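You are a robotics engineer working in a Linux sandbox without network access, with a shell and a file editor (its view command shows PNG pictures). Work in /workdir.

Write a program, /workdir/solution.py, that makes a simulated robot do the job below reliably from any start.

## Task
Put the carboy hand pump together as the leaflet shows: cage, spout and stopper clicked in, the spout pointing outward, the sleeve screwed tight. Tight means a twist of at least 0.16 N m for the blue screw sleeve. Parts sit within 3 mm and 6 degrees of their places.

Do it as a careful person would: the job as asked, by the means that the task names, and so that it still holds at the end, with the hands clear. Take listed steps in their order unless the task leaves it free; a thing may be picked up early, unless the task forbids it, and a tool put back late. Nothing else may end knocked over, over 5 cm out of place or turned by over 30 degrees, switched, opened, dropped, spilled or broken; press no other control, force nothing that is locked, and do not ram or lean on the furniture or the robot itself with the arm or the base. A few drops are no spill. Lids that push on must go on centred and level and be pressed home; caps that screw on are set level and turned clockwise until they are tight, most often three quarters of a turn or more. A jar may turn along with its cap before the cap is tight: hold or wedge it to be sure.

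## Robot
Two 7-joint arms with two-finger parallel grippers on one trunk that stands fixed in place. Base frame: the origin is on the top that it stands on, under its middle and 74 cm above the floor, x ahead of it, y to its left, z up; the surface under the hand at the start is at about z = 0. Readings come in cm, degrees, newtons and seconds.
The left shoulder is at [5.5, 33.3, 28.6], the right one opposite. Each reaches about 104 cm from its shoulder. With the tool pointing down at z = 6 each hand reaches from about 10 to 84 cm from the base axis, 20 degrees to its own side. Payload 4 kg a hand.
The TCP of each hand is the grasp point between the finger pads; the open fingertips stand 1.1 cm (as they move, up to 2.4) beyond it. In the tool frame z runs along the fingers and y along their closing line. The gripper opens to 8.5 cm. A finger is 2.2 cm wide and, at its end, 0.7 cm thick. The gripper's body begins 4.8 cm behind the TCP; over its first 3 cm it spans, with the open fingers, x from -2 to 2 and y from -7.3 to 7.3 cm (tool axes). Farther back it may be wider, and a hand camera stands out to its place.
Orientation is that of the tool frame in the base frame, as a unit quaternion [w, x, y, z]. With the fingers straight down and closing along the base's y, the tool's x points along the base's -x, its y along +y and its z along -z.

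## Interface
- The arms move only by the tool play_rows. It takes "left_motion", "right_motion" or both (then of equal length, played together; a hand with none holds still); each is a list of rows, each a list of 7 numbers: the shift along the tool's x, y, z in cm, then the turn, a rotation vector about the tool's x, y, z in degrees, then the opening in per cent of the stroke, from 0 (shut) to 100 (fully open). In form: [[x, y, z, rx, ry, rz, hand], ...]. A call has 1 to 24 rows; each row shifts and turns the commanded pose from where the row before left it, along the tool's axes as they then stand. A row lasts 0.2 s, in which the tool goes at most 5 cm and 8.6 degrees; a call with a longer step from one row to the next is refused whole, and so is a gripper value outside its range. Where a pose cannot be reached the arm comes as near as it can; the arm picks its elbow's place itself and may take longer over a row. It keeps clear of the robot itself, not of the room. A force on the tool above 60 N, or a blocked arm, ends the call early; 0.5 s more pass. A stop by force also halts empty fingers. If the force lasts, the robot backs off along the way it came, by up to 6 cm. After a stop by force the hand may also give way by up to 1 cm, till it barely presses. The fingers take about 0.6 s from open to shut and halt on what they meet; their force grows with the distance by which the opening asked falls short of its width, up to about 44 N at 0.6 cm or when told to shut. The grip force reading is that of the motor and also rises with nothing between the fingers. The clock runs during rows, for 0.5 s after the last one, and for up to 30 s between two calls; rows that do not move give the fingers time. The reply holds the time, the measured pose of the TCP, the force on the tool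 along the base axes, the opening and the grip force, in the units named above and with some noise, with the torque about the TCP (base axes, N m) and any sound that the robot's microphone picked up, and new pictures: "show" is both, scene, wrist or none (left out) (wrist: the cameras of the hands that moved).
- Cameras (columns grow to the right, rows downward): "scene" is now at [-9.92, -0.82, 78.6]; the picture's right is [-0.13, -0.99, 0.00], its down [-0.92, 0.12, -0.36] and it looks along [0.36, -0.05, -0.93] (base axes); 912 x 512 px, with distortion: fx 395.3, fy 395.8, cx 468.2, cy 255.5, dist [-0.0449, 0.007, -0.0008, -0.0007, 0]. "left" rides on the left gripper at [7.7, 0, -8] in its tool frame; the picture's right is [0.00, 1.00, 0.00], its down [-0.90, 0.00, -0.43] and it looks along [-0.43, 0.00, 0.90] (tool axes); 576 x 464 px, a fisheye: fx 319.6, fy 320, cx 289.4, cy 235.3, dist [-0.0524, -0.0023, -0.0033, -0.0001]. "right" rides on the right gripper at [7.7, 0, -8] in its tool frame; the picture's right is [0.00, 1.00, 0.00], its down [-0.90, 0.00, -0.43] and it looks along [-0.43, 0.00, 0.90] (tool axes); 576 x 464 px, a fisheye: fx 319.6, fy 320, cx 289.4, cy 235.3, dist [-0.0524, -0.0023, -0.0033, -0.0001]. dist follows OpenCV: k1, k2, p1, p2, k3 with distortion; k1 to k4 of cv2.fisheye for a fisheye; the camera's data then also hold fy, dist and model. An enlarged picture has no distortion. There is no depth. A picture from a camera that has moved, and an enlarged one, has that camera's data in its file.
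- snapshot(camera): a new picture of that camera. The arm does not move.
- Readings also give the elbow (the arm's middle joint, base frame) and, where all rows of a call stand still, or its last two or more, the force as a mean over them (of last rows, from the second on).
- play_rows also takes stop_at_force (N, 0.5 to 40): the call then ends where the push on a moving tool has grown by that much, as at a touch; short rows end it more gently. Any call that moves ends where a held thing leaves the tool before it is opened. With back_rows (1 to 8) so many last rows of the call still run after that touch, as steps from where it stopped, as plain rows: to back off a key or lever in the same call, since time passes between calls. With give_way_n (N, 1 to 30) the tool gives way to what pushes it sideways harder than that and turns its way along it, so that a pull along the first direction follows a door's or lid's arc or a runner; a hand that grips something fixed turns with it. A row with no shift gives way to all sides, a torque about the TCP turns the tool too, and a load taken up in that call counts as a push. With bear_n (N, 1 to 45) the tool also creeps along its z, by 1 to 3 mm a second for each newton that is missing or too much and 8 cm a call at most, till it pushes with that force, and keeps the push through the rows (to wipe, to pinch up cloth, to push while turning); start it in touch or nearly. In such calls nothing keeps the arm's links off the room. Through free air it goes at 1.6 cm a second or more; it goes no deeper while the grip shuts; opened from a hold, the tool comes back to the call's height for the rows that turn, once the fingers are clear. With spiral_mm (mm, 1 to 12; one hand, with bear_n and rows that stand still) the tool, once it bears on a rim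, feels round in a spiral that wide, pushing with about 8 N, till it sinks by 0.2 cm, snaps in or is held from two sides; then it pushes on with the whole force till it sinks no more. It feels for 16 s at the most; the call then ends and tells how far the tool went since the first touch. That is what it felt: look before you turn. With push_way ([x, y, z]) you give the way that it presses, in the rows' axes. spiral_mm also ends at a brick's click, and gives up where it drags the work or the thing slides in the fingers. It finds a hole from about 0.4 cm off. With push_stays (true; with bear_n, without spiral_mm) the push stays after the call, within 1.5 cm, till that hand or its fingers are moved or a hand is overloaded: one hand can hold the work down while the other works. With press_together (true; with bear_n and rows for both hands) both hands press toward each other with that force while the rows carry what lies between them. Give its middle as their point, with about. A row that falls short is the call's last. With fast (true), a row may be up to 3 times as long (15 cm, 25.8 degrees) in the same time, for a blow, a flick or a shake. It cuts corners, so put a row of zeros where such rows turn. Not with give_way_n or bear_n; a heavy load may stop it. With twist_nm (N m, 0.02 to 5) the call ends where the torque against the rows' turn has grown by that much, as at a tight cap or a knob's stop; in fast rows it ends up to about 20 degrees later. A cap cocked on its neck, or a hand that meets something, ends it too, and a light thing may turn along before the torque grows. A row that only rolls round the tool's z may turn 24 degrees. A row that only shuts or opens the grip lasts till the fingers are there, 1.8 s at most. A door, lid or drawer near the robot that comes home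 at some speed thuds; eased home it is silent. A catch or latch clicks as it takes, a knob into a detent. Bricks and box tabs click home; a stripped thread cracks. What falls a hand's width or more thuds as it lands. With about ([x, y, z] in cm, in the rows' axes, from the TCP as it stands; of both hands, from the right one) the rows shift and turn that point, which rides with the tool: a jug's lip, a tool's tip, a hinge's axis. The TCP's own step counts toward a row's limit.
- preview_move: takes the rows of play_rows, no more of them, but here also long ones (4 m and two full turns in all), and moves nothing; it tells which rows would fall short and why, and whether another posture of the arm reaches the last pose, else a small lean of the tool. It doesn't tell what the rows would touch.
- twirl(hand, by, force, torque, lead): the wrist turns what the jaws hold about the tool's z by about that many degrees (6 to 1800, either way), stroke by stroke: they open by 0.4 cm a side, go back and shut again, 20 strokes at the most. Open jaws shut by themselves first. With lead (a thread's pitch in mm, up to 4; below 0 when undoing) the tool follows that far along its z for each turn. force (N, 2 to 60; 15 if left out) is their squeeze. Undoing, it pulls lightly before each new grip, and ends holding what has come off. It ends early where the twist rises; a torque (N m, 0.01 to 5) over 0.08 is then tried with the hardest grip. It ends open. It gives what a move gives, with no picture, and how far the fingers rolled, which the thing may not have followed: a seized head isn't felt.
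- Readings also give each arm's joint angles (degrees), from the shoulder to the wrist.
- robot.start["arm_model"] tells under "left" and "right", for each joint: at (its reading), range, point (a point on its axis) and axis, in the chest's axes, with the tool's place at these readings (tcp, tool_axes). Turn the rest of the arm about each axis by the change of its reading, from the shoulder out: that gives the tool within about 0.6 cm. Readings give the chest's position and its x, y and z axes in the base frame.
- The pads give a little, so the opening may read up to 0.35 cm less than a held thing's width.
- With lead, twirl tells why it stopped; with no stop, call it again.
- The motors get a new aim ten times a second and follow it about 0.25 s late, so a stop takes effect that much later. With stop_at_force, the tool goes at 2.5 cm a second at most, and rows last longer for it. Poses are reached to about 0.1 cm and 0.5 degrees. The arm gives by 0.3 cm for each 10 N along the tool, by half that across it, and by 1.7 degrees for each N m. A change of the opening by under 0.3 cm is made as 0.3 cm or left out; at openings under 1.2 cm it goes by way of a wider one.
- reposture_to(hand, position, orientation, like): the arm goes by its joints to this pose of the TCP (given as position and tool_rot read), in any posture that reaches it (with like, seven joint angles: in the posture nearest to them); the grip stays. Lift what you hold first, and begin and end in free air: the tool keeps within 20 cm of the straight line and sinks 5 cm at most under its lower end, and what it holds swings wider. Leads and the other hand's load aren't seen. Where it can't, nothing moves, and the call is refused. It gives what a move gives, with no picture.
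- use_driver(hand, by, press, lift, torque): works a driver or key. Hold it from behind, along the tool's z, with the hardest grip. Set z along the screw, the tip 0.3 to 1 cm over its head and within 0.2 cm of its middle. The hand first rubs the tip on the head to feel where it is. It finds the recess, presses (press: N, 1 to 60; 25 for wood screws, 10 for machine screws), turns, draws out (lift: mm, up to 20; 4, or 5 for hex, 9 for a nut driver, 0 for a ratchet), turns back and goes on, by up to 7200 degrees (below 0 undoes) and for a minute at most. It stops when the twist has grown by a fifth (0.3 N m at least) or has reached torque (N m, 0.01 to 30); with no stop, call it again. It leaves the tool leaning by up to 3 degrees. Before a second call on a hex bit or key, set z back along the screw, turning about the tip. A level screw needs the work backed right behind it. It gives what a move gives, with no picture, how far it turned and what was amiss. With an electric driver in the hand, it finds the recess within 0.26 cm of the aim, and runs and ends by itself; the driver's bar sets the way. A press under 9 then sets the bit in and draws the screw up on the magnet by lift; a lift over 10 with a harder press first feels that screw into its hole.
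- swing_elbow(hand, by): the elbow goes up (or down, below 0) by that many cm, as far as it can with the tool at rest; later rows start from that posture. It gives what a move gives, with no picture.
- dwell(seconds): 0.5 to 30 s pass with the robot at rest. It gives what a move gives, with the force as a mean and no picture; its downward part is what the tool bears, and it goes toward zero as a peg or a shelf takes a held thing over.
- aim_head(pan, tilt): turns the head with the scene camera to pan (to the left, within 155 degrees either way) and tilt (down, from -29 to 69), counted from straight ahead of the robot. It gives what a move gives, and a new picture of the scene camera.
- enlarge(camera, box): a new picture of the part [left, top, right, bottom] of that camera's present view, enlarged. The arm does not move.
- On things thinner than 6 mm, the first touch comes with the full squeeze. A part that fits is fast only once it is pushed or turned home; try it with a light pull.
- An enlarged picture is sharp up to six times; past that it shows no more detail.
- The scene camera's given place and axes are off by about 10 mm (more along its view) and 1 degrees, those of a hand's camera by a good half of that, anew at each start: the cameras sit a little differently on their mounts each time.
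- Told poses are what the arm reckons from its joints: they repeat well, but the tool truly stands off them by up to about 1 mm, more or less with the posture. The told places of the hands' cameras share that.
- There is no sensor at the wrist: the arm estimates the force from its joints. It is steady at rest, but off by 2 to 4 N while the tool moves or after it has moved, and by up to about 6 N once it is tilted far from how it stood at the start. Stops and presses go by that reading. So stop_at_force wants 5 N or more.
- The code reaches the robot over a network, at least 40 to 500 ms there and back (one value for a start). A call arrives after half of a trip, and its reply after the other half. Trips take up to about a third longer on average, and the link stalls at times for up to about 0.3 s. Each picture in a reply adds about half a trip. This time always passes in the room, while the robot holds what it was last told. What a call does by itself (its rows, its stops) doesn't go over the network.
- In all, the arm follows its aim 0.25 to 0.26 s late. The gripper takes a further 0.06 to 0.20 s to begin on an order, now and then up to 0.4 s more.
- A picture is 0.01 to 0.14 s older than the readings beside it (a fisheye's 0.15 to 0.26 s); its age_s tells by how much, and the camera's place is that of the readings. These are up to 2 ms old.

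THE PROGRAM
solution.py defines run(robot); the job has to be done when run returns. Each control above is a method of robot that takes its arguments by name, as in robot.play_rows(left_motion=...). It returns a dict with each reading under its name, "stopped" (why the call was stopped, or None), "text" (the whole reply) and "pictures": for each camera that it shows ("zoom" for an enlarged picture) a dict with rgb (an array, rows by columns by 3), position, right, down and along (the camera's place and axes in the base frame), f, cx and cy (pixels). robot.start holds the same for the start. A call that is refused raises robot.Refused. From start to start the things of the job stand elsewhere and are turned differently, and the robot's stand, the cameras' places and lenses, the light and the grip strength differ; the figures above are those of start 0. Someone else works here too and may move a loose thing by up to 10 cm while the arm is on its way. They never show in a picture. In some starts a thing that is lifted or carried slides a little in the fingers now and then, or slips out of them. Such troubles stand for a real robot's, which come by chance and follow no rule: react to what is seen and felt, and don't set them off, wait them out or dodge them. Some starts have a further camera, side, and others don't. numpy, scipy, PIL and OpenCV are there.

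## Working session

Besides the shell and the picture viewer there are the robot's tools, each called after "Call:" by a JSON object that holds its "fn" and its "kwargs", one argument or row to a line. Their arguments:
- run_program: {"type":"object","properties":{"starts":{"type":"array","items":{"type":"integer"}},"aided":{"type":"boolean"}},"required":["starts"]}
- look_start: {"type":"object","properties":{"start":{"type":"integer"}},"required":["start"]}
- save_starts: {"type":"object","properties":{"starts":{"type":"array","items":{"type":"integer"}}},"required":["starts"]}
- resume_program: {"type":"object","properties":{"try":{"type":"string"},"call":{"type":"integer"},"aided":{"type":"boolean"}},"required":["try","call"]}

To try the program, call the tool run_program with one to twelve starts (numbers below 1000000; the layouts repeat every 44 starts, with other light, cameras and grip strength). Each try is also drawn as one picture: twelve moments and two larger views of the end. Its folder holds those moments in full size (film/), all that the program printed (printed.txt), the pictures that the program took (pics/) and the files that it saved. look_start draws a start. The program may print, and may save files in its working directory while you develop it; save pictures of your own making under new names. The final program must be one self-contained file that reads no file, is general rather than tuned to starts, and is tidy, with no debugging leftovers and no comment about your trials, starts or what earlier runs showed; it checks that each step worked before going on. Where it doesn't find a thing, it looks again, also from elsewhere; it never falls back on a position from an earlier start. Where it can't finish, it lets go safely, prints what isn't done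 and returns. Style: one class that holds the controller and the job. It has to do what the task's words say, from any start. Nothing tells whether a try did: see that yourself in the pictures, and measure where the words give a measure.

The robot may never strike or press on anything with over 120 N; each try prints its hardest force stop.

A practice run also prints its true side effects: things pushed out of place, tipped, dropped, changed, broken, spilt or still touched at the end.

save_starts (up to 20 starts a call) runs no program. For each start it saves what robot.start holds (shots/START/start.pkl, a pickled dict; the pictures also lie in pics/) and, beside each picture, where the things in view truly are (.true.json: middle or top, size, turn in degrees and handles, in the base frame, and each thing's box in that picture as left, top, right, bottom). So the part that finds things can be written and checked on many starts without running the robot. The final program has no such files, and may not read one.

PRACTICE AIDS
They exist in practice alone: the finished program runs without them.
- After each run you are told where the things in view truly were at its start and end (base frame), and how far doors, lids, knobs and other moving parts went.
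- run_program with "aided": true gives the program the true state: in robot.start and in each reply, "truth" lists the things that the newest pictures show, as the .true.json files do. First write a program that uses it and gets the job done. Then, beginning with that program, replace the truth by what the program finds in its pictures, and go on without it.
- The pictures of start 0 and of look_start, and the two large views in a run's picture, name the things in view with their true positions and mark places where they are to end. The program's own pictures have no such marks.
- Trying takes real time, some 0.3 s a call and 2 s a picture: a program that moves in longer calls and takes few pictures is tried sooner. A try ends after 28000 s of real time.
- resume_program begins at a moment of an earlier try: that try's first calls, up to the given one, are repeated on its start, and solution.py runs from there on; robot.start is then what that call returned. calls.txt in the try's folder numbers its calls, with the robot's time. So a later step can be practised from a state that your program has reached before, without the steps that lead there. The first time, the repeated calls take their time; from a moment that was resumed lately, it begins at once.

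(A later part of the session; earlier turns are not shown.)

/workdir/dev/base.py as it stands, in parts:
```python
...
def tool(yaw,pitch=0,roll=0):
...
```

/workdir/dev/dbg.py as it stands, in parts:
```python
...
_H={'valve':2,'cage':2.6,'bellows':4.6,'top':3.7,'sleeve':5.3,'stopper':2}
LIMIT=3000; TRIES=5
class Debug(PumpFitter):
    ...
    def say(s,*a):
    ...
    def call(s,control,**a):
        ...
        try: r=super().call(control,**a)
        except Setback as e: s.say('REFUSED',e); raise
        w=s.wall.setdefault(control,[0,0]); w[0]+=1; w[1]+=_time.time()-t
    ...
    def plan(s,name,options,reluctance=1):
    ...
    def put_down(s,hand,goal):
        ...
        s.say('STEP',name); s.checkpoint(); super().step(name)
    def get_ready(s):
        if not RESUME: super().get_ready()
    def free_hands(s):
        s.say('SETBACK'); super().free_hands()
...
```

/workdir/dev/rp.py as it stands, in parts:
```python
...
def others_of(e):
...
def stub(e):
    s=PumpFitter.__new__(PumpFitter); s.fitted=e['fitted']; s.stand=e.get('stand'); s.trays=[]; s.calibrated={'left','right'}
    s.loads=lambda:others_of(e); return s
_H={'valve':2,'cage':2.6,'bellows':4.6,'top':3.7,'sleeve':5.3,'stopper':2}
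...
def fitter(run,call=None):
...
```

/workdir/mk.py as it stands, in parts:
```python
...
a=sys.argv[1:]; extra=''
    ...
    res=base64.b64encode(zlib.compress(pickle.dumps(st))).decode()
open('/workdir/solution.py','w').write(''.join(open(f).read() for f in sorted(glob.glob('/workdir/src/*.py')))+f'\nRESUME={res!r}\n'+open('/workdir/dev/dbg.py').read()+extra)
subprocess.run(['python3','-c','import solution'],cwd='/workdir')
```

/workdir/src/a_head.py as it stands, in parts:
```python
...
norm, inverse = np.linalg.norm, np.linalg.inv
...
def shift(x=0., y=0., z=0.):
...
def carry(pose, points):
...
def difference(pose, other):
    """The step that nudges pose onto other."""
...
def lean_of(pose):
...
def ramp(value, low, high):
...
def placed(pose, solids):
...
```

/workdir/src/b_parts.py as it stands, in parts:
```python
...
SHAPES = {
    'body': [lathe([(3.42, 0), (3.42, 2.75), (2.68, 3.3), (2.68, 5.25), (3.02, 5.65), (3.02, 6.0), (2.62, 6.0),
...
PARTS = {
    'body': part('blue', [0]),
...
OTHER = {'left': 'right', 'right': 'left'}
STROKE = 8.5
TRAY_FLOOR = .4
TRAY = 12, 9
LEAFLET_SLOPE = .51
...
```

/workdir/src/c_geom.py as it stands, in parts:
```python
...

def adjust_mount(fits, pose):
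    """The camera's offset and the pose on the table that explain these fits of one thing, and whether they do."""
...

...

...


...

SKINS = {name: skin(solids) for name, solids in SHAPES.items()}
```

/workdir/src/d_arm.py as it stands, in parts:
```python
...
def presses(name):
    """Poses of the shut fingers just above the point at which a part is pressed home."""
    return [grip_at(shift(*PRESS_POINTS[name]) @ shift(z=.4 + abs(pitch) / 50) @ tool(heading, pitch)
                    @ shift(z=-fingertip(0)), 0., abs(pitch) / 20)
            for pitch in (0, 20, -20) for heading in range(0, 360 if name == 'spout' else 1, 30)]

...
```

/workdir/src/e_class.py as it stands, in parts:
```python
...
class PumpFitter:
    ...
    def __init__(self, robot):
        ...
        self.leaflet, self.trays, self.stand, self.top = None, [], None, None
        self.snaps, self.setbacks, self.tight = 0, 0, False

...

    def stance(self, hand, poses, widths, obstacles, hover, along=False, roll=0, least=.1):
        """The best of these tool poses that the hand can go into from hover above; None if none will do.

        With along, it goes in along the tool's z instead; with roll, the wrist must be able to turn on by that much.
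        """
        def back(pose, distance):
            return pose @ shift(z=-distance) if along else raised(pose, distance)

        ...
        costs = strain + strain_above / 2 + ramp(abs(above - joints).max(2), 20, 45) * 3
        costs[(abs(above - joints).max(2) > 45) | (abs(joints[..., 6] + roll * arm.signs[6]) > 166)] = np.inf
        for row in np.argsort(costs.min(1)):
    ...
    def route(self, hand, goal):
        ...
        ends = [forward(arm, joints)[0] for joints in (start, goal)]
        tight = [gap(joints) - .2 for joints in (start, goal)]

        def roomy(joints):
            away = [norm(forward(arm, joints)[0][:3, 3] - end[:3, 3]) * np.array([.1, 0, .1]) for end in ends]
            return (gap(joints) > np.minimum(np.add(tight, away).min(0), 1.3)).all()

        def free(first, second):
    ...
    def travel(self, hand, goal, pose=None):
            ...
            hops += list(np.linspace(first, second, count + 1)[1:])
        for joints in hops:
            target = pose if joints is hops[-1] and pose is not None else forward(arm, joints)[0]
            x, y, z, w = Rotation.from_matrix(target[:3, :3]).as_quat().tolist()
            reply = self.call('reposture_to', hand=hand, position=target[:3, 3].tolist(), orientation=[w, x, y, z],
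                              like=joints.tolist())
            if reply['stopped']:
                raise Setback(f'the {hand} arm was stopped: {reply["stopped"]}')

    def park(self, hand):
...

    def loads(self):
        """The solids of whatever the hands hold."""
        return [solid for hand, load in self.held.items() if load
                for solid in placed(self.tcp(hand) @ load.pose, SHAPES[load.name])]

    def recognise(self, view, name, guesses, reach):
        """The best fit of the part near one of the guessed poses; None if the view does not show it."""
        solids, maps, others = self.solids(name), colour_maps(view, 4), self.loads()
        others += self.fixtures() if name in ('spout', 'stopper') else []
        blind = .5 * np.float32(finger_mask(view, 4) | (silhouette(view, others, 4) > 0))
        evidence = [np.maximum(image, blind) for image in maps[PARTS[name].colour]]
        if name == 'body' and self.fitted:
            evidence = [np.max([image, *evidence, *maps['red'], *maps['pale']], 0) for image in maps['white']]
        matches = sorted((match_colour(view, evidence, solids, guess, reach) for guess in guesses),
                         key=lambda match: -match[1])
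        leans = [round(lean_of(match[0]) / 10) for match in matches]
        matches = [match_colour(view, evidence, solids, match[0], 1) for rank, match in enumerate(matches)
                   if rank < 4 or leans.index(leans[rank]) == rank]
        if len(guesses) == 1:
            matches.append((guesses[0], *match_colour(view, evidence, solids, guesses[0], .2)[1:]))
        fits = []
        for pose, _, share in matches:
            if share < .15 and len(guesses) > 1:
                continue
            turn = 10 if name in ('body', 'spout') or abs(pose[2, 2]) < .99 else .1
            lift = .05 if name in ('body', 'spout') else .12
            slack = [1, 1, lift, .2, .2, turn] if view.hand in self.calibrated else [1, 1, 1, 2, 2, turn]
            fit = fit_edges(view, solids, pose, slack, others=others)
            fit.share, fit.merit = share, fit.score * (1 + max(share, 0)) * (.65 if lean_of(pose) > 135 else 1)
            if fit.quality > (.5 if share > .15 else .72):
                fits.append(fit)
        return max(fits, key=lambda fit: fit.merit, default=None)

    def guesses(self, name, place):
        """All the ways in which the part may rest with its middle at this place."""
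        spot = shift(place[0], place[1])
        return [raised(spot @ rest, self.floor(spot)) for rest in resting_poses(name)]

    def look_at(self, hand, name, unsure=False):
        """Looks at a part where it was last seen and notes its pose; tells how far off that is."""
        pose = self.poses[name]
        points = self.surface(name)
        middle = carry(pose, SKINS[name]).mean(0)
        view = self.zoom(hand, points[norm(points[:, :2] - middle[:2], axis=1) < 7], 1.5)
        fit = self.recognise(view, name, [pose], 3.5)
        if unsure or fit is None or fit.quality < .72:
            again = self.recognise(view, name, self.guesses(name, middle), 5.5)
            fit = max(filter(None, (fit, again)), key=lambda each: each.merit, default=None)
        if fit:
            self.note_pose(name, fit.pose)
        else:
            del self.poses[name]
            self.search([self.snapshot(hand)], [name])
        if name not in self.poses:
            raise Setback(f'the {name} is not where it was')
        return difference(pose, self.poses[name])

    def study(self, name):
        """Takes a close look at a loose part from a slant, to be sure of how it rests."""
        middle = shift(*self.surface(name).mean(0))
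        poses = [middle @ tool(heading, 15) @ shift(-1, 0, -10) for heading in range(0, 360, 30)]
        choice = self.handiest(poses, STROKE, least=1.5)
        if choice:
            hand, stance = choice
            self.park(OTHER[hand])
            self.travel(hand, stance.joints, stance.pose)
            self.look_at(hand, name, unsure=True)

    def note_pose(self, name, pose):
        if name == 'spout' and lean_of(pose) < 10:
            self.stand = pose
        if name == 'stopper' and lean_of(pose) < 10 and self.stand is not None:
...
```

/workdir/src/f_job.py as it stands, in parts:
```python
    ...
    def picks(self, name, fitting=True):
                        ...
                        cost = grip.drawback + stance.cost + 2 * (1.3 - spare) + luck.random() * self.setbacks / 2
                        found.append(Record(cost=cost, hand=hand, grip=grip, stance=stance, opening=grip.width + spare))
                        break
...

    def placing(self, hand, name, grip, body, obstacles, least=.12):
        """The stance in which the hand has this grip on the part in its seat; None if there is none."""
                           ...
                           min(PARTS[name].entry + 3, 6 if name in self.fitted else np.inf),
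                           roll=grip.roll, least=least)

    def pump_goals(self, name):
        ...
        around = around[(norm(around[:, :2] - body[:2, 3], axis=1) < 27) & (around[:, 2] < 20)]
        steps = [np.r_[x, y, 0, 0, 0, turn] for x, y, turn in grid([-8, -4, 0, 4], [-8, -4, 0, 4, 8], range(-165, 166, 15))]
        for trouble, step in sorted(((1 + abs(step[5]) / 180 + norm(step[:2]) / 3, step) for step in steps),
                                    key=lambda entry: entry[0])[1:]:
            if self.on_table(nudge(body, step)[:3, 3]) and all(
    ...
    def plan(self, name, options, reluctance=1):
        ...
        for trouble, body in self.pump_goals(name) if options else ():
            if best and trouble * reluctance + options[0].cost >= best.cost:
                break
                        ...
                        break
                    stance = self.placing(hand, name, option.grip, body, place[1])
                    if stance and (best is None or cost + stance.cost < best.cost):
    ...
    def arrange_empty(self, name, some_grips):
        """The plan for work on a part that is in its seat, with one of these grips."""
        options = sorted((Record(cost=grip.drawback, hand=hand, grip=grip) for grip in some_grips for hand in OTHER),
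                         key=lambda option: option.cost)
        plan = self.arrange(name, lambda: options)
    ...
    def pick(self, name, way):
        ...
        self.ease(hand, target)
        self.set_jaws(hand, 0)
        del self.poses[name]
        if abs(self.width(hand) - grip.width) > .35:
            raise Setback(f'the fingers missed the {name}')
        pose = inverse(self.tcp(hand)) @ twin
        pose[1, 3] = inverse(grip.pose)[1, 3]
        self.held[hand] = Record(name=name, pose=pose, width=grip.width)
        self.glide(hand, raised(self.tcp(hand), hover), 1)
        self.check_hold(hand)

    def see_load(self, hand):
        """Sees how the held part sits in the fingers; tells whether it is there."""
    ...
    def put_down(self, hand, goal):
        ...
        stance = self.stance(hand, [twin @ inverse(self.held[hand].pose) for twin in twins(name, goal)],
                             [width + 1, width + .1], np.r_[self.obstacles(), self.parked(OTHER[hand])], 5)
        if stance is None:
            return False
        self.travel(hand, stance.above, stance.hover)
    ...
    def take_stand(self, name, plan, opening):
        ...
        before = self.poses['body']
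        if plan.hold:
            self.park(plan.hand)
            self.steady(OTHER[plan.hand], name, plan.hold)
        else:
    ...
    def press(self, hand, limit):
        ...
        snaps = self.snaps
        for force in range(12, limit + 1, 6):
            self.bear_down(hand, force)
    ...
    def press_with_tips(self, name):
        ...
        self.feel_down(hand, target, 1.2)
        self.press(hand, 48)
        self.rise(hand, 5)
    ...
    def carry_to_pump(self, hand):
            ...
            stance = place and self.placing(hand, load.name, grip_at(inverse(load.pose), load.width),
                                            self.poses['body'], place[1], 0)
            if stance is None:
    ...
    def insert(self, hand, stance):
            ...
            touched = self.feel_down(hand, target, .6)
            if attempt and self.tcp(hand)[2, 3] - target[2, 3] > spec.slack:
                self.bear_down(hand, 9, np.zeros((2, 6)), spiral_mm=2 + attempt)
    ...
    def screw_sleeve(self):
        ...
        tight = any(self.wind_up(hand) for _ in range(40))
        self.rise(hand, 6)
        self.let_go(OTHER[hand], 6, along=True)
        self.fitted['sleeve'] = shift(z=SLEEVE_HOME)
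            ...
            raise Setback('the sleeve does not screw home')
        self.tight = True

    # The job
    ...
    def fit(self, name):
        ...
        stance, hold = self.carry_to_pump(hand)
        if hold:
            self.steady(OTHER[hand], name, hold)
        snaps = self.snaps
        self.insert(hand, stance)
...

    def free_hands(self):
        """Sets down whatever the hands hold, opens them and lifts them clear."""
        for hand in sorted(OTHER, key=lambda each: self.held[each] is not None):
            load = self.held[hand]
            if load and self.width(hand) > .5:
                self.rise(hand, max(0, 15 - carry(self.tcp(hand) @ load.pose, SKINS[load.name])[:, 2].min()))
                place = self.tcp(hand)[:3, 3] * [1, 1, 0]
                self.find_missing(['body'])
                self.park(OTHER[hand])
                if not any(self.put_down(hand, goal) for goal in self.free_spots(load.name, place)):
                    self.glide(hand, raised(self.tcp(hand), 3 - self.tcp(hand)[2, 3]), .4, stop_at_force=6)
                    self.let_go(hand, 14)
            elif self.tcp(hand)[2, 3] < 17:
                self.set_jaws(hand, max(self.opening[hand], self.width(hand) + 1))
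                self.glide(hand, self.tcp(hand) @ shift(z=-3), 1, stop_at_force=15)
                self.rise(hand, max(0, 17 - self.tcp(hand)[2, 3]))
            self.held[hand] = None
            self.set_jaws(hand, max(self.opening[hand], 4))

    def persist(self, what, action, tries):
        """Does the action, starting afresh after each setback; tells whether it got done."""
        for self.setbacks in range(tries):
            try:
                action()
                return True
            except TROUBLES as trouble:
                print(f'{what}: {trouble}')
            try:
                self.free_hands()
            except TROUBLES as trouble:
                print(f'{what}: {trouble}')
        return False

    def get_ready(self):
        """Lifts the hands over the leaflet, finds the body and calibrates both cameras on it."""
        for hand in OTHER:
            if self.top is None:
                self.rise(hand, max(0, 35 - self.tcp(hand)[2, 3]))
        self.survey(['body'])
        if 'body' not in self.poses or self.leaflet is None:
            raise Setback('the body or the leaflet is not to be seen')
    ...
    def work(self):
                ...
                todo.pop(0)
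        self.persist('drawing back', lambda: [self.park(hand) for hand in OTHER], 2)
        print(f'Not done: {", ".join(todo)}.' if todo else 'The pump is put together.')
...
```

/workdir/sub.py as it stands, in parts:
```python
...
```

```bash
cd /workdir; cp -r src src_023; python3 - <<'EOF'
from sub import sub
E,F,D='src/e_class.py','src/f_job.py','src/d_arm.py'
# centred presses
sub(D,'''    """Poses of the shut fingers just above the point at which a part is pressed home."""
    return [grip_at(shift(*PRESS_POINTS[name]) @ shift(z=.4 + abs(pitch) / 50) @ tool(heading, pitch)
                    @ shift(z=-fingertip(0)), 0., abs(pitch) / 20)
            for pitch in (0, 20, -20) for heading in range(0, 360 if name == 'spout' else 1, 30)]''',
'''    """Poses of the shut fingers with their lowest edge just above the point at which a part is pressed home."""
    return [grip_at(shift(*PRESS_POINTS[name]) @ shift(z=.4) @ tool(heading, pitch)
                    @ shift(-np.sign(pitch), 0, -fingertip(0)), 0., abs(pitch) / 20)
            for pitch in (0, 12, -12, 22, -22) for heading in range(0, 360 if name == 'spout' else 1, 30)]''')
# stance: like
sub(E,"def stance(self, hand, poses, widths, obstacles, hover, along=False, roll=0, least=.1):","def stance(self, hand, poses, widths, obstacles, hover, along=False, roll=0, least=.1, like=None):")
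sub(E,'''by that much.
        """
        def back''','''by that much.
        With like, a posture with the wrist bent the same way as in that one is preferred.
        """
        def back''')
sub(E,'''        costs[(abs(above - joints)''','''        if like is not None:
            costs += joints[..., 5] * like[5] < 0
        costs[(abs(above - joints)''')
# route
sub(E,'''        tight = [gap(joints) - .2 for joints in (start, goal)]

        def roomy(joints):
            away = [norm(forward(arm, joints)[0][:3, 3] - end[:3, 3]) * np.array([.1, 0, .1]) for end in ends]
            return (gap(joints) > np.minimum(np.add(tight, away).min(0), 1.3)).all()
''','''        tight = [gap(joints) - [.2, .6, .2] for joints in (start, goal)]

        def roomy(joints):
            away = [ramp(norm(forward(arm, joints)[0][:3, 3] - end[:3, 3]), 5, 13) for end in ends]
            return (gap(joints) > np.minimum((tight + np.outer(away, [1.3, 0, 1.3])).min(0), [1.3, .8, 1.3])).all()
''')
sub(E,'''        for joints in hops:
            target = pose if joints is hops[-1] and pose is not None else forward(arm, joints)[0]
            x, y, z, w = Rotation.from_matrix(target[:3, :3]).as_quat().tolist()
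            reply = self.call('reposture_to', hand=hand, position=target[:3, 3].tolist(), orientation=[w, x, y, z],
                              like=joints.tolist())
            if reply['stopped']:
                raise Setback(f'the {hand} arm was stopped: {reply["stopped"]}')
''','''        for joints in hops[:-1]:
            self.hop(hand, joints)
        self.hop(hand, goal, pose)

    def hop(self, hand, joints, pose=None, splits=2):
        """Takes the arm to a posture near by; if that is refused, in smaller parts."""
        pose = forward(self.arms[hand], joints)[0] if pose is None else pose
        x, y, z, w = Rotation.from_matrix(pose[:3, :3]).as_quat().tolist()
        try:
            reply = self.call('reposture_to', hand=hand, position=pose[:3, 3].tolist(), orientation=[w, x, y, z],
                              like=joints.tolist())
        except Setback:
            if not splits:
                raise
            self.hop(hand, (self.joints(hand) + joints) / 2, None, splits - 1)
            self.hop(hand, joints, pose, splits - 1)
        else:
            if reply['stopped']:
                raise Setback(f'the {hand} arm was stopped: {reply["stopped"]}')
''')
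# occluders
sub(E,'''    def loads(self):
        """The solids of whatever the hands hold."""
        return [solid for hand, load in self.held.items() if load
                for solid in placed(self.tcp(hand) @ load.pose, SHAPES[load.name])]
''','''    def screens(self, name, eye, place):
        """The solids of whatever may hide a part at this place from eye."""
        things = [(self.tcp(hand) @ load.pose, load.name) for hand, load in self.held.items() if load]
        things += [(pose, each) for each, pose in self.poses.items()
                   if each != name and cdist(np.linspace(place, eye, 16)[2:], self.surface(each)).min() < 3]
        solids = [solid for pose, each in things for solid in placed(pose, self.solids(each))]
        return solids + self.fixtures() if name in ('spout', 'stopper') else solids

    def hidden(self, name, tcp):
        """The share of a part that other things hide from the camera of a hand in this pose."""
        points, eye = self.surface(name)[::3], carry(tcp, CAMERA)
        return behind_solids(points, eye, self.screens(name, eye, points.mean(0))).mean()
''')
old=open(E).read(); a=old.index("    def recognise("); b=old.index("    def guesses(")
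sub(E,old[a:b],'''    def recognise(self, view, name, guesses, reach):
        """The best fit of the part near one of the guessed poses; None if the view does not show it."""
        solids, maps, middle = self.solids(name), colour_maps(view, 4), MIDDLES[name]
        others = self.screens(name, view.eye[:3, 3], carry(guesses[0], middle))
        blind = .5 * np.float32(finger_mask(view, 4) | (silhouette(view, others, 4) > 0))
        evidence = [np.maximum(image, blind) for image in maps[PARTS[name].colour]]
        if name == 'body' and self.fitted:
            evidence = [np.max([image, *evidence, *maps['red'], *maps['pale']], 0) for image in maps['white']]

        def match(pose, distance):
            return match_colour(view, evidence, solids, pose, distance)

        def fit_from(pose, _, share):
            turn = 10 if name in ('body', 'spout') or abs(pose[2, 2]) < .99 else .1
            lift = .05 if name in ('body', 'spout') else .12
            slack = [1, 1, lift, .2, .2, turn] if view.hand in self.calibrated else [1, 1, 1, 2, 2, turn]
            fit = fit_edges(view, solids, pose, slack, others=others)
            fit.share, fit.merit = share, fit.score * (1 + max(share, 0)) * (.65 if lean_of(pose) > 135 else 1)
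            return fit if fit.quality > (.5 if share > .15 else .72) else None

        matches = sorted((match(guess, reach) for guess in guesses), key=lambda each: -each[1])
        if len(guesses) == 1:
            return best_fit([fit_from(*match(matches[0][0], 1)), fit_from(guesses[0], *match(guesses[0], .2)[1:])])
        leans, floor = [round(lean_of(each[0]) / 10) for each in matches], self.floor(guesses[0] @ shift(*middle))
        matches = [match(raised(pose, self.floor(pose @ shift(*middle)) - floor), 1)
                   for rank, (pose, *_) in enumerate(matches) if rank < 4 or leans.index(leans[rank]) == rank]
        best = best_fit(fit_from(*each) for each in matches if each[2] > .15)
        if best and lean_of(best.pose) > 10 and name != 'spout':
            best = best_fit([best, fit_from(*match(self.guesses(name, carry(best.pose, middle))[0], .2))])
        return best

''')
sub('src/c_geom.py','''def adjust_mount(''','''def best_fit(fits):
    return max(filter(None, fits), key=lambda fit: fit.merit, default=None)


def adjust_mount(''')
sub('src/c_geom.py','''SKINS = {name: skin(solids) for name, solids in SHAPES.items()}
''','''SKINS = {name: skin(solids) for name, solids in SHAPES.items()}
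MIDDLES = {name: (points.min(0) + points.max(0)) / 2 for name, points in SKINS.items()}
''')
sub('src/b_parts.py',"STROKE = 8.5\n","STROKE = 8.5\nCAMERA = 7.7, 0, -8\n")
old=open(E).read(); a=old.index("    def look_at("); b=old.index("    def note_pose(")
sub(E,old[a:b],'''    def look_at(self, hand, name, unsure=False):
        """Looks at a part where it was last seen and notes its pose; tells how far off that is."""
        pose, points = self.poses[name], self.surface(name)
        middle = carry(pose, MIDDLES[name])
        view = self.zoom(hand, points[norm(points[:, :2] - middle[:2], axis=1) < 7], 1.5)
        fit = self.recognise(view, name, [pose], 3.5)
        if unsure or fit is None or fit.quality < .72:
            guesses = self.guesses(name, middle)
            fit = best_fit([fit, self.recognise(view, name, guesses, 5.5),
                            lean_of(pose) > 10 and self.recognise(view, name, guesses[:1], .5)])
        if fit:
            self.note_pose(name, fit.pose)
        elif self.hidden(name, self.tcp(hand)) < .6:
            del self.poses[name]
            self.search([self.snapshot(hand)], [name])
        if name not in self.poses:
            raise Setback(f'the {name} is not where it was')
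        return difference(pose, self.poses[name])

    def study(self, name):
        """Takes a close look at a loose part from a slant, to be sure of how it rests."""
        middle = shift(*self.surface(name).mean(0))
        poses = [middle @ tool(heading, 15) @ shift(-1, 0, -10) for heading in range(0, 360, 30)]
        hidden = [self.hidden(name, pose) for pose in poses]
        poses = [pose for pose, share in zip(poses, hidden) if share < min(hidden) + .15]
        choice = self.handiest(poses[self.setbacks % 3::3] if self.setbacks > 1 else poses, STROKE, least=1.5)
        if choice:
            hand, stance = choice
            self.park(OTHER[hand])
            self.travel(hand, stance.joints, stance.pose)
            self.look_at(hand, name, unsure=True)

''')
# job
sub(F,"def placing(self, hand, name, grip, body, obstacles, least=.12):","def placing(self, hand, name, grip, body, obstacles, like, least=.12):")
sub(F,"roll=grip.roll, least=least)","roll=grip.roll, least=least, like=like)")
sub(F,"found.append(Record(cost=cost, hand=hand, grip=grip, stance=stance, opening=grip.width + spare))",
"""found.append(Record(cost=cost, hand=hand, grip=grip, stance=stance, like=stance.joints,
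                                            opening=grip.width + spare))""")
sub(F,'''        options = sorted((Record(cost=grip.drawback, hand=hand, grip=grip) for grip in some_grips for hand in OTHER),
                         key=lambda option: option.cost)''','''        options = [Record(cost=grip.drawback, hand=hand, grip=grip, like=None)
                   for grip in sorted(some_grips, key=lambda grip: grip.drawback) for hand in OTHER]''')
sub(F,"stance = self.placing(hand, name, option.grip, body, place[1])","stance = self.placing(hand, name, option.grip, body, place[1], option.like)")
sub(F,"if best and trouble * reluctance + options[0].cost >= best.cost:","if best and trouble * reluctance + options[0].cost + .7 >= best.cost:")
sub(F,"self.poses['body'], place[1], 0)","self.poses['body'], place[1], self.joints(hand), 0)")
sub(F,'''        steps = [np.r_[x, y, 0, 0, 0, turn] for x, y, turn in grid([-8, -4, 0, 4], [-8, -4, 0, 4, 8], range(-165, 166, 15))]
''','''        steps = [np.r_[x, y, 0, 0, 0, turn]
                 for x, y, turn in grid([-8, -4, 0, 4], [-8, -4, 0, 4, 8], range(-165, 166, 15))]
''')
sub(F,'''                             [width + 1, width + .1], np.r_[self.obstacles(), self.parked(OTHER[hand])], 5)
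        if stance is None:
            return False''','''                             [width + 1, width + .1], np.r_[self.obstacles(), self.parked(OTHER[hand])], 5,
                             like=self.joints(hand))
        if stance is None or self.route(hand, stance.above) is None:
            return False''')
sub(F,'''        self.set_jaws(hand, 0)
        if abs(self.width(hand) - width) > .35:
            raise Setback('the steadying hand missed its hold')
''','''        self.set_jaws(hand, 0)
        self.holder = hand
        if abs(self.width(hand) - width) > .35:
            raise Setback('the steadying hand missed its hold')

    def release_pump(self):
        """Takes the steadying hand, if there is one, off the pump."""
        hand, self.holder = self.holder, None
        if hand:
            self.let_go(hand, 6, along=True)
''')
sub(E,"self.snaps, self.setbacks, self.tight = 0, 0, False","self.snaps, self.setbacks, self.holder = 0, 0, None")
sub(F,"        self.tight = True\n","")
sub(F,'''        for force in range(12, limit + 1, 6):''','''        for force in (*range(12, limit - 2, 6), limit):''')
sub(F,"self.press(hand, 48)","self.press(hand, 45)")
sub(F,'''        if plan.hold:
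            self.let_go(OTHER[hand], 6, along=True)
        return self.snaps > snaps''','''        self.release_pump()
        return self.snaps > snaps''')
sub(F,'''        self.rise(hand, 6)
        self.let_go(OTHER[hand], 6, along=True)''','''        self.rise(hand, 6)
        self.release_pump()''')
sub(F,'''        if hold:
            self.let_go(OTHER[hand], 6, along=True)
        self.confirm''','''        self.release_pump()
        self.confirm''')
sub(F,"if attempt and self.tcp(hand)[2, 3]","if (attempt or self.holder) and self.tcp(hand)[2, 3]")
old=open(F).read(); a=old.index("    def free_hands("); b=old.index("    def get_ready(")
sub(F,old[a:b],'''    def free_hands(self):
        """Lifts the hands clear of everything, sets down whatever they hold and opens them."""
        for hand in OTHER:
            if self.width(hand) < .5:
                self.held[hand] = None
            if self.held[hand]:
                lowest = carry(self.tcp(hand) @ self.held[hand].pose, SKINS[self.held[hand].name])[:, 2].min()
                self.rise(hand, max(0, 15 - lowest))
            elif self.tcp(hand)[2, 3] < 17 and hand != self.holder:
                self.rise(hand, .03 * max(0, self.force(hand)[2] - 5))
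                self.set_jaws(hand, max(self.opening[hand], self.width(hand) + 1))
                self.glide(hand, self.tcp(hand) @ shift(z=-3), 1, stop_at_force=15)
                self.rise(hand, max(0, 17 - self.tcp(hand)[2, 3]))
        self.release_pump()
        for hand in OTHER:
            if self.held[hand]:
                self.set_aside(hand)
            self.set_jaws(hand, max(self.opening[hand], 4))

    def set_aside(self, hand):
        """Sets the held part down at a free place, or failing that straight below."""
        place = self.tcp(hand)[:3, 3] * [1, 1, 0]
        self.find_missing(['body'])
        self.park(OTHER[hand])
        if not any(self.put_down(hand, goal) for goal in self.free_spots(self.held[hand].name, place)):
            self.glide(hand, raised(self.tcp(hand), 3 - self.tcp(hand)[2, 3]), .4, stop_at_force=6)
            self.let_go(hand, 14)

    def persist(self, what, action, tries):
        """Does the action, starting afresh with free hands after each setback; tells whether it got done."""
        for self.setbacks in range(tries):
            try:
                if self.setbacks:
                    self.free_hands()
                action()
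                return True
            except TROUBLES as trouble:
                print(f'{what}: {trouble}')
        return False

    def draw_back(self):
        self.free_hands()
        for hand in sorted(OTHER, key=lambda each: -self.tcp(each)[2, 3]):
            self.park(hand)

''')
sub(F,"self.persist('drawing back', lambda: [self.park(hand) for hand in OTHER], 2)","self.persist('drawing back', self.draw_back, 3)")
sub('dev/rp.py',"s.loads=lambda:others_of(e); return s","s.poses={}; s.screens=lambda name,eye,place:others_of(e)+(s.fixtures() if name in('spout','stopper') else []); return s")
sub('dev/dbg.py',"except Setback as e: s.say('REFUSED',e); raise","except Setback as e: s.say('REFUSED',e,a.get('like'),a.get('hand') and s.joints(a['hand'])); raise")
EOF
grep -n "loads()\|self.tight" src/*.py dev/dbg.py; python3 mk.py; cd dev; cat > t18.py <<'EOF'
from rp import *
import time
for run,call in (('023_start18',541),('023_start3',682)):
    s=fitter(run,call); t=time.time()
    opts=[Record(cost=g.drawback,hand=h,grip=g,like=None) for g in sorted(presses('stopper'),key=lambda g:g.drawback) for h in OTHER]
    p=s.plan('stopper',opts); B=inverse(s.poses['body'])
    print(p and (p.hand,p.cost,p.body is not None,180-lean_of(p.stance.pose),(B@p.stance.pose).round(2)),time.time()-t)
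EOF
python3 t18.py
```

```text
None 253.05905556678772
None 247.25668668746948
```

```bash
cd /workdir; python3 - <<'EOF'
from sub import sub
sub('src/d_arm.py',"for pitch in (0, 12, -12, 22, -22) for","for pitch in (0, 3, -3, 15, -15) for")
EOF
cd dev; timeout 200 python3 t18.py
```

```text
('left', np.float64(1.145537866749349), False, np.float64(2.8169951350586757), array([[-0.96,  0.26, -0.05, -5.71],
       [ 0.26,  0.97,  0.01,  0.23],
       [ 0.05,  0.  , -1.  ,  9.62],
       [ 0.  ,  0.  ,  0.  ,  1.  ]])) 0.5993218421936035
('right', np.float64(1.0651464124624352), False, np.float64(2.9688091958944938), array([[-0.96, -0.26, -0.05, -5.71],
       [-0.26,  0.97, -0.01, -0.23],
       [ 0.05,  0.  , -1.  ,  9.62],
       [ 0.  ,  0.  ,  0.  ,  1.  ]])) 1.0625731945037842
```

```bash
cd /workdir; sed -i 's/LIMIT=3000; TRIES=5/LIMIT=5500; TRIES=5/' dev/dbg.py; python3 mk.py
```

```text
(no output)
```

Call:
{"fn": "run_program", "kwargs": {
  "starts": [0,3,4,18,26,2,5,8,10,11,13,14],
  "aided": true
}}

```text
start 0: the program ran to its end; ended at 1263 s after 558 calls; force stops 0; side effects: none; picture: runs/027_start0/film.png
truly, at the start (base frame, cm): hand pump body middle [19.0, 7.8, 3.7], turned -25.0 degrees; red mushroom valve middle [29.6, 32.5, 1.4], turned -9.0 degrees; pale blue bellows middle [17.7, 27.6, 2.7], turned 82.0 degrees; white push top middle [16.1, -15.3, 2.3], turned 162.0 degrees; white valve cage middle [24.2, 21.7, 1.7], turned -35.0 degrees; blue screw sleeve middle [26.5, -15.3, 3.1], turned -169.0 degrees; white spout middle [25.4, -23.4, 4.6], turned -2.0 degrees; red vent stopper middle [31.9, -25.2, 1.2], turned 130.0 degrees; hand pump leaflet middle [49.1, 3.1, 13.3], turned -89.0 degrees; spout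 parts tray middle [24.3, -18.5, 2.5], turned -92.0 degrees; valve parts tray middle [25.2, 28.2, 0.7], turned -89.0 degrees
truly, at the end (base frame, cm): hand pump body middle [18.8, 11.9, 3.7], turned 46.0 degrees; red mushroom valve middle [18.6, 11.6, 7.1], turned -10.0 degrees; pale blue bellows middle [18.6, 11.7, 8.3], turned -54.0 degrees; white push top middle [18.6, 11.7, 11.7], turned -66.0 degrees; white valve cage middle [18.6, 11.6, 7.3], turned 10.0 degrees; blue screw sleeve middle [18.6, 11.6, 8.7], turned 72.0 degrees; white spout middle [24.6, 17.8, 8.5], turned 45.0 degrees; red vent stopper middle [15.2, 8.1, 5.8], turned -131.0 degrees; valve parts tray middle [25.2, 28.2, 0.7], turned -89.0 degrees; spout parts tray middle [24.3, -18.5, 2.5], turned -92.0 degrees
[469] stopper: no free way for the right arm
[558] The pump is put together.

start 3: the program ran to its end; ended at 1218 s after 518 calls; force stops 0; side effects: none; picture: runs/027_start3/film.png
truly, at the start (base frame, cm): hand pump body middle [28.1, -8.0, 3.7], turned 171.0 degrees; red mushroom valve middle [27.0, 13.9, 1.4], turned 164.0 degrees; pale blue bellows middle [35.5, 20.6, 2.7], turned -123.0 degrees; white push top middle [25.5, -26.2, 2.3], turned -109.0 degrees; white valve cage middle [21.2, 9.7, 1.7], turned -149.0 degrees; blue screw sleeve middle [35.3, -24.4, 3.1], turned -82.0 degrees; white spout middle [31.2, -33.6, 4.6], turned 8.0 degrees; red vent stopper middle [23.6, -31.8, 1.2], turned 76.0 degrees; hand pump leaflet middle [54.7, -8.5, 13.3], turned -93.0 degrees; valve parts tray middle [30.0, 16.0, 0.7], turned -90.0 degrees; spout parts tray middle [29.3, -29.0, 2.5], turned -82.0 degrees
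truly, at the end (base frame, cm): hand pump body middle [28.0, -7.7, 3.7], turned 142.0 degrees; red mushroom valve middle [28.3, -7.9, 7.1], turned -120.0 degrees; pale blue bellows middle [28.2, -7.9, 8.3], turned -133.0 degrees; white push top middle [28.2, -7.9, 11.7], turned -118.0 degrees; white valve cage middle [28.3, -7.9, 7.3], turned -179.0 degrees; blue screw sleeve middle [28.3, -7.9, 8.7], turned -136.0 degrees; white spout middle [21.6, -2.7, 8.5], turned 142.0 degrees; red vent stopper middle [32.2, -11.0, 5.8], turned -80.0 degrees; spout parts tray middle [29.3, -29.0, 2.5], turned -82.0 degrees; valve parts tray middle [30.0, 16.0, 0.7], turned -90.0 degrees
[518] The pump is put together.

start 4: the program ran to its end; ended at 1118 s after 565 calls; force stops 0; side effects: none; picture: runs/027_start4/film.png
truly, at the start (base frame, cm): hand pump body middle [24.5, -6.9, 3.7], turned -159.0 degrees; red mushroom valve middle [30.0, 20.3, 1.4], turned 172.0 degrees; pale blue bellows middle [30.2, 9.2, 2.7], turned -91.0 degrees; white push top middle [28.2, -25.5, 2.3], turned 159.0 degrees; white valve cage middle [23.0, 12.1, 1.7], turned 19.0 degrees; blue screw sleeve middle [36.5, -26.6, 3.1], turned -90.0 degrees; white spout middle [31.2, -35.2, 4.6], turned 0.0 degrees; red vent stopper middle [24.3, -33.9, 1.2], turned 57.0 degrees; hand pump leaflet middle [54.8, -6.2, 13.3], turned -94.0 degrees; valve parts tray middle [28.2, 14.8, 0.7], turned -78.0 degrees; spout parts tray middle [30.0, -30.4, 2.5], turned -90.0 degrees
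truly, at the end (base frame, cm): hand pump body middle [25.1, -5.9, 3.7], turned 82.0 degrees; white push top middle [25.1, -6.3, 11.7], turned 73.0 degrees; blue screw sleeve middle [25.1, -6.3, 8.7], turned 82.0 degrees; white spout middle [26.4, 2.2, 8.5], turned 80.0 degrees; red vent stopper middle [24.3, -11.1, 5.8], turned -106.0 degrees; spout parts tray middle [30.0, -30.4, 2.5], turned -90.0 degrees; valve parts tray middle [28.2, 14.8, 0.7], turned -78.0 degrees
[452] stopper: the stopper is not where it was
[565] The pump is put together.

start 18: the program ran to its end; ended at 1089 s after 551 calls; force stops 0; side effects: none; picture: runs/027_start18/film.png
truly, at the start (base frame, cm): hand pump body middle [26.8, 3.8, 3.7], turned -116.0 degrees; red mushroom valve middle [32.4, 29.7, 1.4], turned -25.0 degrees; pale blue bellows middle [32.9, 21.0, 2.7], turned -142.0 degrees; white push top middle [21.7, -18.4, 2.3], turned 89.0 degrees; white valve cage middle [24.1, 16.4, 1.7], turned 5.0 degrees; blue screw sleeve middle [33.0, -15.4, 3.1], turned 144.0 degrees; white spout middle [31.2, -25.0, 4.6], turned 3.0 degrees; red vent stopper middle [22.9, -23.6, 1.2], turned 69.0 degrees; hand pump leaflet middle [54.7, 0.8, 13.3], turned -88.0 degrees; valve parts tray middle [28.8, 24.7, 0.7], turned -77.0 degrees; spout parts tray middle [29.8, -20.3, 2.5], turned -87.0 degrees
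truly, at the end (base frame, cm): hand pump body middle [26.2, 3.6, 3.7], turned -86.0 degrees; red mushroom valve middle [26.2, 4.0, 7.1], turned -69.0 degrees; pale blue bellows middle [26.1, 4.0, 8.3], turned 84.0 degrees; white push top middle [26.2, 4.0, 11.7], turned 0.0 degrees; white valve cage middle [26.2, 4.0, 7.3], turned -172.0 degrees; blue screw sleeve middle [26.2, 4.0, 8.7], turned -48.0 degrees; white spout middle [26.7, -4.5, 8.5], turned -87.0 degrees; red vent stopper middle [25.9, 8.9, 5.8], turned 72.0 degrees; valve parts tray middle [28.8, 24.7, 0.7], turned -77.0 degrees; spout parts tray middle [29.8, -20.3, 2.5], turned -87.0 degrees
[551] The pump is put together.

start 26: the program ran to its end; ended at 890 s after 506 calls; force stops 0; side effects: none; picture: runs/027_start26/film.png
truly, at the start (base frame, cm): hand pump body middle [30.6, 0.4, 3.7], turned 97.0 degrees; red mushroom valve middle [28.5, 23.9, 1.4], turned 164.0 degrees; pale blue bellows middle [38.7, 31.8, 2.7], turned 151.0 degrees; white push top middle [23.5, -14.7, 2.3], turned -124.0 degrees; white valve cage middle [21.2, 32.5, 1.7], turned 36.0 degrees; blue screw sleeve middle [34.4, -15.9, 3.1], turned -87.0 degrees; white spout middle [29.5, -24.8, 4.6], turned 3.0 degrees; red vent stopper middle [22.8, -24.3, 1.2], turned 45.0 degrees; hand pump leaflet middle [54.6, 6.2, 13.3], turned -91.0 degrees; valve parts tray middle [29.6, 30.4, 0.7], turned -97.0 degrees; spout parts tray middle [28.1, -20.1, 2.5], turned -87.0 degrees
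truly, at the end (base frame, cm): hand pump body middle [31.5, 8.2, 3.7], turned 20.0 degrees; pale blue bellows middle [31.2, 8.1, 8.3], turned 9.0 degrees; white push top middle [31.2, 8.2, 11.7], turned -138.0 degrees; white valve cage middle [31.2, 8.1, 7.3], turned -156.0 degrees; blue screw sleeve middle [31.2, 8.1, 8.7], turned -47.0 degrees; white spout middle [29.5, -24.8, 4.6], turned 3.0 degrees; red vent stopper middle [22.8, -24.1, 1.2], turned 105.0 degrees; valve parts tray middle [29.6, 30.4, 0.7], turned -97.0 degrees; spout parts tray middle [28.1, -20.1, 2.5], turned -87.0 degrees
[190] bellows: the bellows has slipped
[220] bellows: the bellows has slipped
[463] spout: no free way for the left arm
[473] spout: no free way for the left arm
[479] spout: no free way for the left arm
[485] spout: no free way for the left arm
[491] spout: no free way for the left arm
[506] Not done: spout, stopper.

start 2: the program ran to its end; ended at 1156 s after 543 calls; force stops 0; side effects: none; picture: runs/027_start2/film.png
truly, at the start (base frame, cm): hand pump body middle [29.5, -3.5, 3.7], turned 151.0 degrees; red mushroom valve middle [31.3, 14.3, 1.4], turned -67.0 degrees; pale blue bellows middle [31.6, 22.6, 2.7], turned 124.0 degrees; white push top middle [21.9, -26.0, 2.3], turned -78.0 degrees; white valve cage middle [21.6, 18.8, 1.7], turned -68.0 degrees; blue screw sleeve middle [32.9, -26.5, 3.1], turned -74.0 degrees; white spout middle [31.2, -33.1, 4.6], turned 12.0 degrees; red vent stopper middle [22.1, -34.9, 1.6], turned -78.0 degrees; hand pump leaflet middle [54.3, -8.1, 13.3], turned -88.0 degrees; valve parts tray middle [27.8, 17.7, 0.7], turned -88.0 degrees; spout parts tray middle [29.0, -28.6, 2.5],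 turned -78.0 degrees
truly, at the end (base frame, cm): hand pump body middle [26.1, -7.1, 3.7], turned -38.0 degrees; red mushroom valve middle [25.8, -6.8, 7.1], turned 119.0 degrees; pale blue bellows middle [25.8, -6.9, 8.3], turned -110.0 degrees; white push top middle [25.8, -6.9, 11.7], turned 92.0 degrees; white valve cage middle [25.8, -6.8, 7.3], turned 44.0 degrees; blue screw sleeve middle [25.8, -6.8, 8.7], turned -21.0 degrees; white spout middle [32.5, -12.1, 8.5], turned -39.0 degrees; red vent stopper middle [21.9, -3.8, 5.8], turned -88.0 degrees; spout parts tray middle [29.0, -28.6, 2.5], turned -78.0 degrees; valve parts tray middle [27.8, 17.7, 0.7], turned -88.0 degrees
[50] looking round: the views of the body do not agree
[463] stopper: no free way for the left arm
[543] The pump is put together.

start 5: the program ran to its end; ended at 1184 s after 581 calls; force stops 0; side effects: none; picture: runs/027_start5/film.png
truly, at the start (base frame, cm): hand pump body middle [24.0, -16.7, 3.7], turned 13.0 degrees; red mushroom valve middle [23.4, 11.9, 1.4], turned 20.0 degrees; pale blue bellows middle [29.0, 5.9, 2.7], turned -13.0 degrees; white push top middle [22.2, -33.5, 2.3], turned -84.0 degrees; white valve cage middle [24.5, 17.6, 1.7], turned -161.0 degrees; blue screw sleeve middle [35.2, -32.3, 3.1], turned -84.0 degrees; white spout middle [30.9, -41.4, 4.6], turned 6.0 degrees; red vent stopper middle [28.1, -35.1, 1.2], turned -25.0 degrees; hand pump leaflet middle [54.5, -2.4, 13.3], turned -92.0 degrees; spout parts tray middle [29.1, -36.7, 2.5], turned -84.0 degrees
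truly, at the end (base frame, cm): hand pump body middle [24.0, -17.0, 3.7], turned -10.0 degrees; red mushroom valve middle [23.7, -16.9, 7.1], turned 114.0 degrees; pale blue bellows middle [23.7, -17.0, 8.3], turned 64.0 degrees; white push top middle [23.7, -17.0, 11.7], turned -125.0 degrees; white valve cage middle [23.7, -17.0, 7.3], turned -158.0 degrees; blue screw sleeve middle [23.7, -17.0, 8.7], turned -64.0 degrees; white spout middle [32.1, -18.5, 8.5], turned -11.0 degrees; red vent stopper middle [18.9, -16.1, 5.8], turned -163.0 degrees; spout parts tray middle [29.1, -36.7, 2.5], turned -84.0 degrees; valve parts tray middle [22.9, 11.3, 0.7], turned -83.0 degrees
truly, parts that move: brown mailer left inner wall turns from 90 (shut) to 0 (open) degrees: 0 at the start, 0 to 0 on the way, 0 at the end
[581] The pump is put together.

start 8: the program ran to its end; ended at 1618 s after 693 calls; force stops 0; side effects: none; picture: runs/027_start8/film.png
truly, at the start (base frame, cm): hand pump body middle [27.3, -10.3, 3.7], turned -79.0 degrees; red mushroom valve middle [35.5, 14.0, 1.4], turned 32.0 degrees; pale blue bellows middle [29.9, 8.2, 2.7], turned -43.0 degrees; white push top middle [21.8, -30.8, 2.3], turned 38.0 degrees; white valve cage middle [21.7, 17.0, 1.7], turned 176.0 degrees; blue screw sleeve middle [35.1, -34.4, 3.1], turned 92.0 degrees; white spout middle [31.3, -41.7, 4.6], turned -3.0 degrees; red vent stopper middle [29.0, -36.9, 1.2], turned 108.0 degrees; hand pump leaflet middle [54.8, -10.8, 13.3], turned -92.0 degrees; valve parts tray middle [30.3, 10.5, 0.7], turned -90.0 degrees; spout parts tray middle [30.4, -36.9, 2.5], turned -93.0 degrees; carboy pump middle [93.0, 21.0, 26.7], slid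 to -0.0 (shut 0.0, open 3.0)
truly, at the end (base frame, cm): hand pump body middle [26.0, -9.0, 3.7], turned 85.0 degrees; white push top middle [26.0, -9.4, 11.7], turned -177.0 degrees; blue screw sleeve middle [26.0, -9.4, 8.7], turned 57.0 degrees; white spout middle [26.7, -0.9, 8.5], turned 85.0 degrees; red vent stopper middle [25.6, -14.3, 5.9], turned -62.0 degrees; spout parts tray middle [30.4, -36.9, 2.5], turned -93.0 degrees; valve parts tray middle [30.3, 10.5, 0.7], turned -90.0 degrees; hand pump leaflet middle [54.8, -10.8, 13.3], turned -92.0 degrees
truly, parts that move: carboy pump slides from 0 (shut) to 30 (open) mm: -0 at the start, -0 to -0 on the way, -0 at the end
[514] stopper: the stopper is not in its seat
[522] stopper: the stopper is not where it was
[578] stopper: the stopper is not where it was
[633] stopper: the stopper is not where it was
[685] stopper: the stopper is not where it was
[693] Not done: stopper.

start 10: the program ran to its end; ended at 1100 s after 590 calls; force stops 0; side effects: none; picture: runs/027_start10/film.png
truly, at the start (base frame, cm): hand pump body middle [28.3, -8.2, 3.7], turned 143.0 degrees; red mushroom valve middle [27.5, 22.0, 1.4], turned -28.0 degrees; pale blue bellows middle [26.9, 13.0, 2.7], turned 21.0 degrees; white push top middle [23.1, -31.0, 2.3], turned -87.0 degrees; white valve cage middle [34.7, 18.0, 1.7], turned -111.0 degrees; blue screw sleeve middle [32.9, -26.9, 3.1], turned -73.0 degrees; white spout middle [30.4, -36.7, 4.6], turned 17.0 degrees; red vent stopper middle [28.4, -29.7, 1.2], turned -144.0 degrees; spout parts tray middle [27.8, -32.4, 2.5], turned -73.0 degrees; hand pump leaflet middle [54.9, -3.5, 13.3], turned -93.0 degrees; valve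 parts tray middle [27.3, 15.8, 0.7], turned -94.0 degrees
truly, at the end (base frame, cm): hand pump body middle [28.3, -8.4, 3.7], turned -82.0 degrees; red mushroom valve middle [28.2, -8.0, 7.1], turned 72.0 degrees; pale blue bellows middle [28.2, -8.1, 8.3], turned -134.0 degrees; white push top middle [28.2, -8.1, 11.7], turned -5.0 degrees; white valve cage middle [28.2, -8.1, 7.3], turned 18.0 degrees; blue screw sleeve middle [28.2, -8.1, 8.7], turned 41.0 degrees; white spout middle [29.5, -16.5, 8.5], turned -82.0 degrees; red vent stopper middle [27.5, -3.2, 5.8], turned 80.0 degrees; spout parts tray middle [27.8, -32.4, 2.5], turned -73.0 degrees; valve parts tray middle [27.3, 15.8, 0.7], turned -94.0 degrees
[421] spout: the spout has slipped
[590] The pump is put together.

start 11: the program ran to its end; ended at 1061 s after 513 calls; force stops 0; side effects: none; picture: runs/027_start11/film.png
truly, at the start (base frame, cm): hand pump body middle [29.8, 2.2, 3.7], turned 148.0 degrees; red mushroom valve middle [28.9, 31.0, 1.4], turned 156.0 degrees; pale blue bellows middle [29.3, 25.4, 2.7], turned 27.0 degrees; white push top middle [21.9, -15.1, 2.3], turned 165.0 degrees; white valve cage middle [21.8, 32.9, 1.7], turned 1.0 degrees; blue screw sleeve middle [34.6, -20.0, 3.1], turned -170.0 degrees; white spout middle [31.6, -26.3, 4.6], turned 2.0 degrees; red vent stopper middle [21.8, -23.9, 1.2], turned -79.0 degrees; hand pump leaflet middle [54.2, -0.4, 13.3], turned -90.0 degrees; spout parts tray middle [30.2, -21.6, 2.5], turned -88.0 degrees; valve parts tray middle [28.4, 28.1, 0.7], turned -84.0 degrees; carboy pump middle [93.0, 36.0, 26.7], slid to -0.0 (shut 0.0, open 3.0)
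truly, at the end (base frame, cm): hand pump body middle [30.5, 1.8, 3.7], turned -84.0 degrees; pale blue bellows middle [30.5, 2.2, 8.3], turned 97.0 degrees; white push top middle [30.5, 2.1, 11.7], turned 172.0 degrees; white valve cage middle [30.5, 2.2, 7.3], turned 22.0 degrees; blue screw sleeve middle [30.5, 2.2, 8.7], turned 76.0 degrees; white spout middle [31.3, -6.4, 8.5], turned -85.0 degrees; red vent stopper middle [30.0, 7.0, 5.8], turned 73.0 degrees; valve parts tray middle [28.4, 28.1, 0.7], turned -84.0 degrees; spout parts tray middle [30.2, -21.5, 2.5], turned -88.0 degrees
truly, parts that move: carboy pump slides from 0 (shut) to 30 (open) mm: -0 at the start, -0 to -0 on the way, -0 at the end
[168] bellows: the bellows has moved
[513] The pump is put together.

start 13: the program ran to its end; ended at 327 s after 180 calls; force stops 0; side effects: none; picture: runs/027_start13/film.png
truly, at the start (base frame, cm): hand pump body middle [27.9, -7.2, 3.7], turned 157.0 degrees; red mushroom valve middle [29.8, 21.3, 1.4], turned 78.0 degrees; pale blue bellows middle [38.7, 10.3, 2.7], turned 162.0 degrees; white push top middle [22.3, -25.8, 2.3], turned -81.0 degrees; white valve cage middle [21.1, 19.0, 1.7], turned 101.0 degrees; blue screw sleeve middle [34.2, -28.2, 3.1], turned -108.0 degrees; white spout middle [26.6, -34.8, 4.6], turned -18.0 degrees; red vent stopper middle [29.8, -23.4, 1.2], turned -54.0 degrees; valve parts tray middle [30.0, 16.0, 0.7], turned -90.0 degrees; hand pump leaflet middle [53.9, -8.5, 13.3], turned -90.0 degrees; spout parts tray middle [26.9, -29.8, 2.5], turned -108.0 degrees
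truly, at the end (base frame, cm): hand pump body middle [27.9, -7.2, 3.7], turned 157.0 degrees; red mushroom valve middle [25.3, 16.2, 1.3], turned 165.0 degrees; pale blue bellows middle [38.7, 10.3, 2.7], turned 162.0 degrees; white push top middle [22.3, -25.8, 2.3], turned -81.0 degrees; white valve cage middle [21.1, 19.0, 1.7], turned 101.0 degrees; blue screw sleeve middle [34.2, -28.2, 3.1], turned -108.0 degrees; white spout middle [26.6, -34.8, 4.6], turned -18.0 degrees; red vent stopper middle [29.8, -23.4, 1.2], turned -54.0 degrees; spout parts tray middle [26.9, -29.8, 2.5], turned -108.0 degrees; valve parts tray middle [30.0, 16.0, 0.7], turned -90.0 degrees; hand pump leaflet middle [53.9, -8.5, 13.3], turned -90.0 degrees
[99] valve: the valve has moved
[107] valve: there is no way to take the valve
[156] valve: there is no way to take the valve
[164] valve: there is no way to take the valve
[172] valve: there is no way to take the valve
[180] Not done: valve, cage, bellows, top, sleeve, spout, stopper.

start 14: the program ran to its end; ended at 1267 s after 652 calls; force stops 0; side effects: none; picture: runs/027_start14/film.png
truly, at the start (base frame, cm): hand pump body middle [24.6, -9.3, 3.7], turned 149.0 degrees; red mushroom valve middle [28.9, 22.8, 1.4], turned -21.0 degrees; pale blue bellows middle [29.2, 12.0, 2.7], turned 139.0 degrees; white push top middle [22.6, -25.9, 2.3], turned -90.0 degrees; white valve cage middle [36.2, 19.7, 1.7], turned -167.0 degrees; blue screw sleeve middle [33.2, -24.3, 3.1], turned -25.0 degrees; white spout middle [30.4, -34.7, 4.6], turned 0.0 degrees; red vent stopper middle [21.2, -34.7, 1.6], turned -90.0 degrees; hand pump leaflet middle [53.9, -4.9, 13.3], turned -91.0 degrees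; spout parts tray middle [29.1, -29.9, 2.5], turned -90.0 degrees; valve parts tray middle [30.1, 16.6, 0.7], turned -92.0 degrees
truly, at the end (base frame, cm): hand pump body middle [24.8, -9.0, 3.7], turned -31.0 degrees; white push top middle [24.4, -8.8, 11.7], turned 103.0 degrees; blue screw sleeve middle [24.5, -8.8, 8.7], turned -175.0 degrees; white spout middle [31.8, -13.2, 8.5], turned -31.0 degrees; red vent stopper middle [20.2, -6.3, 5.8], turned 1.0 degrees; spout parts tray middle [29.1, -29.9, 2.5], turned -90.0 degrees; valve parts tray middle [30.1, 16.6, 0.7], turned -92.0 degrees
[187] bellows: the bellows has slipped
[432] spout: the spout has slipped
[531] stopper: no free way for the left arm
[564] stopper: no free way for the left arm
[652] The pump is put together.
```

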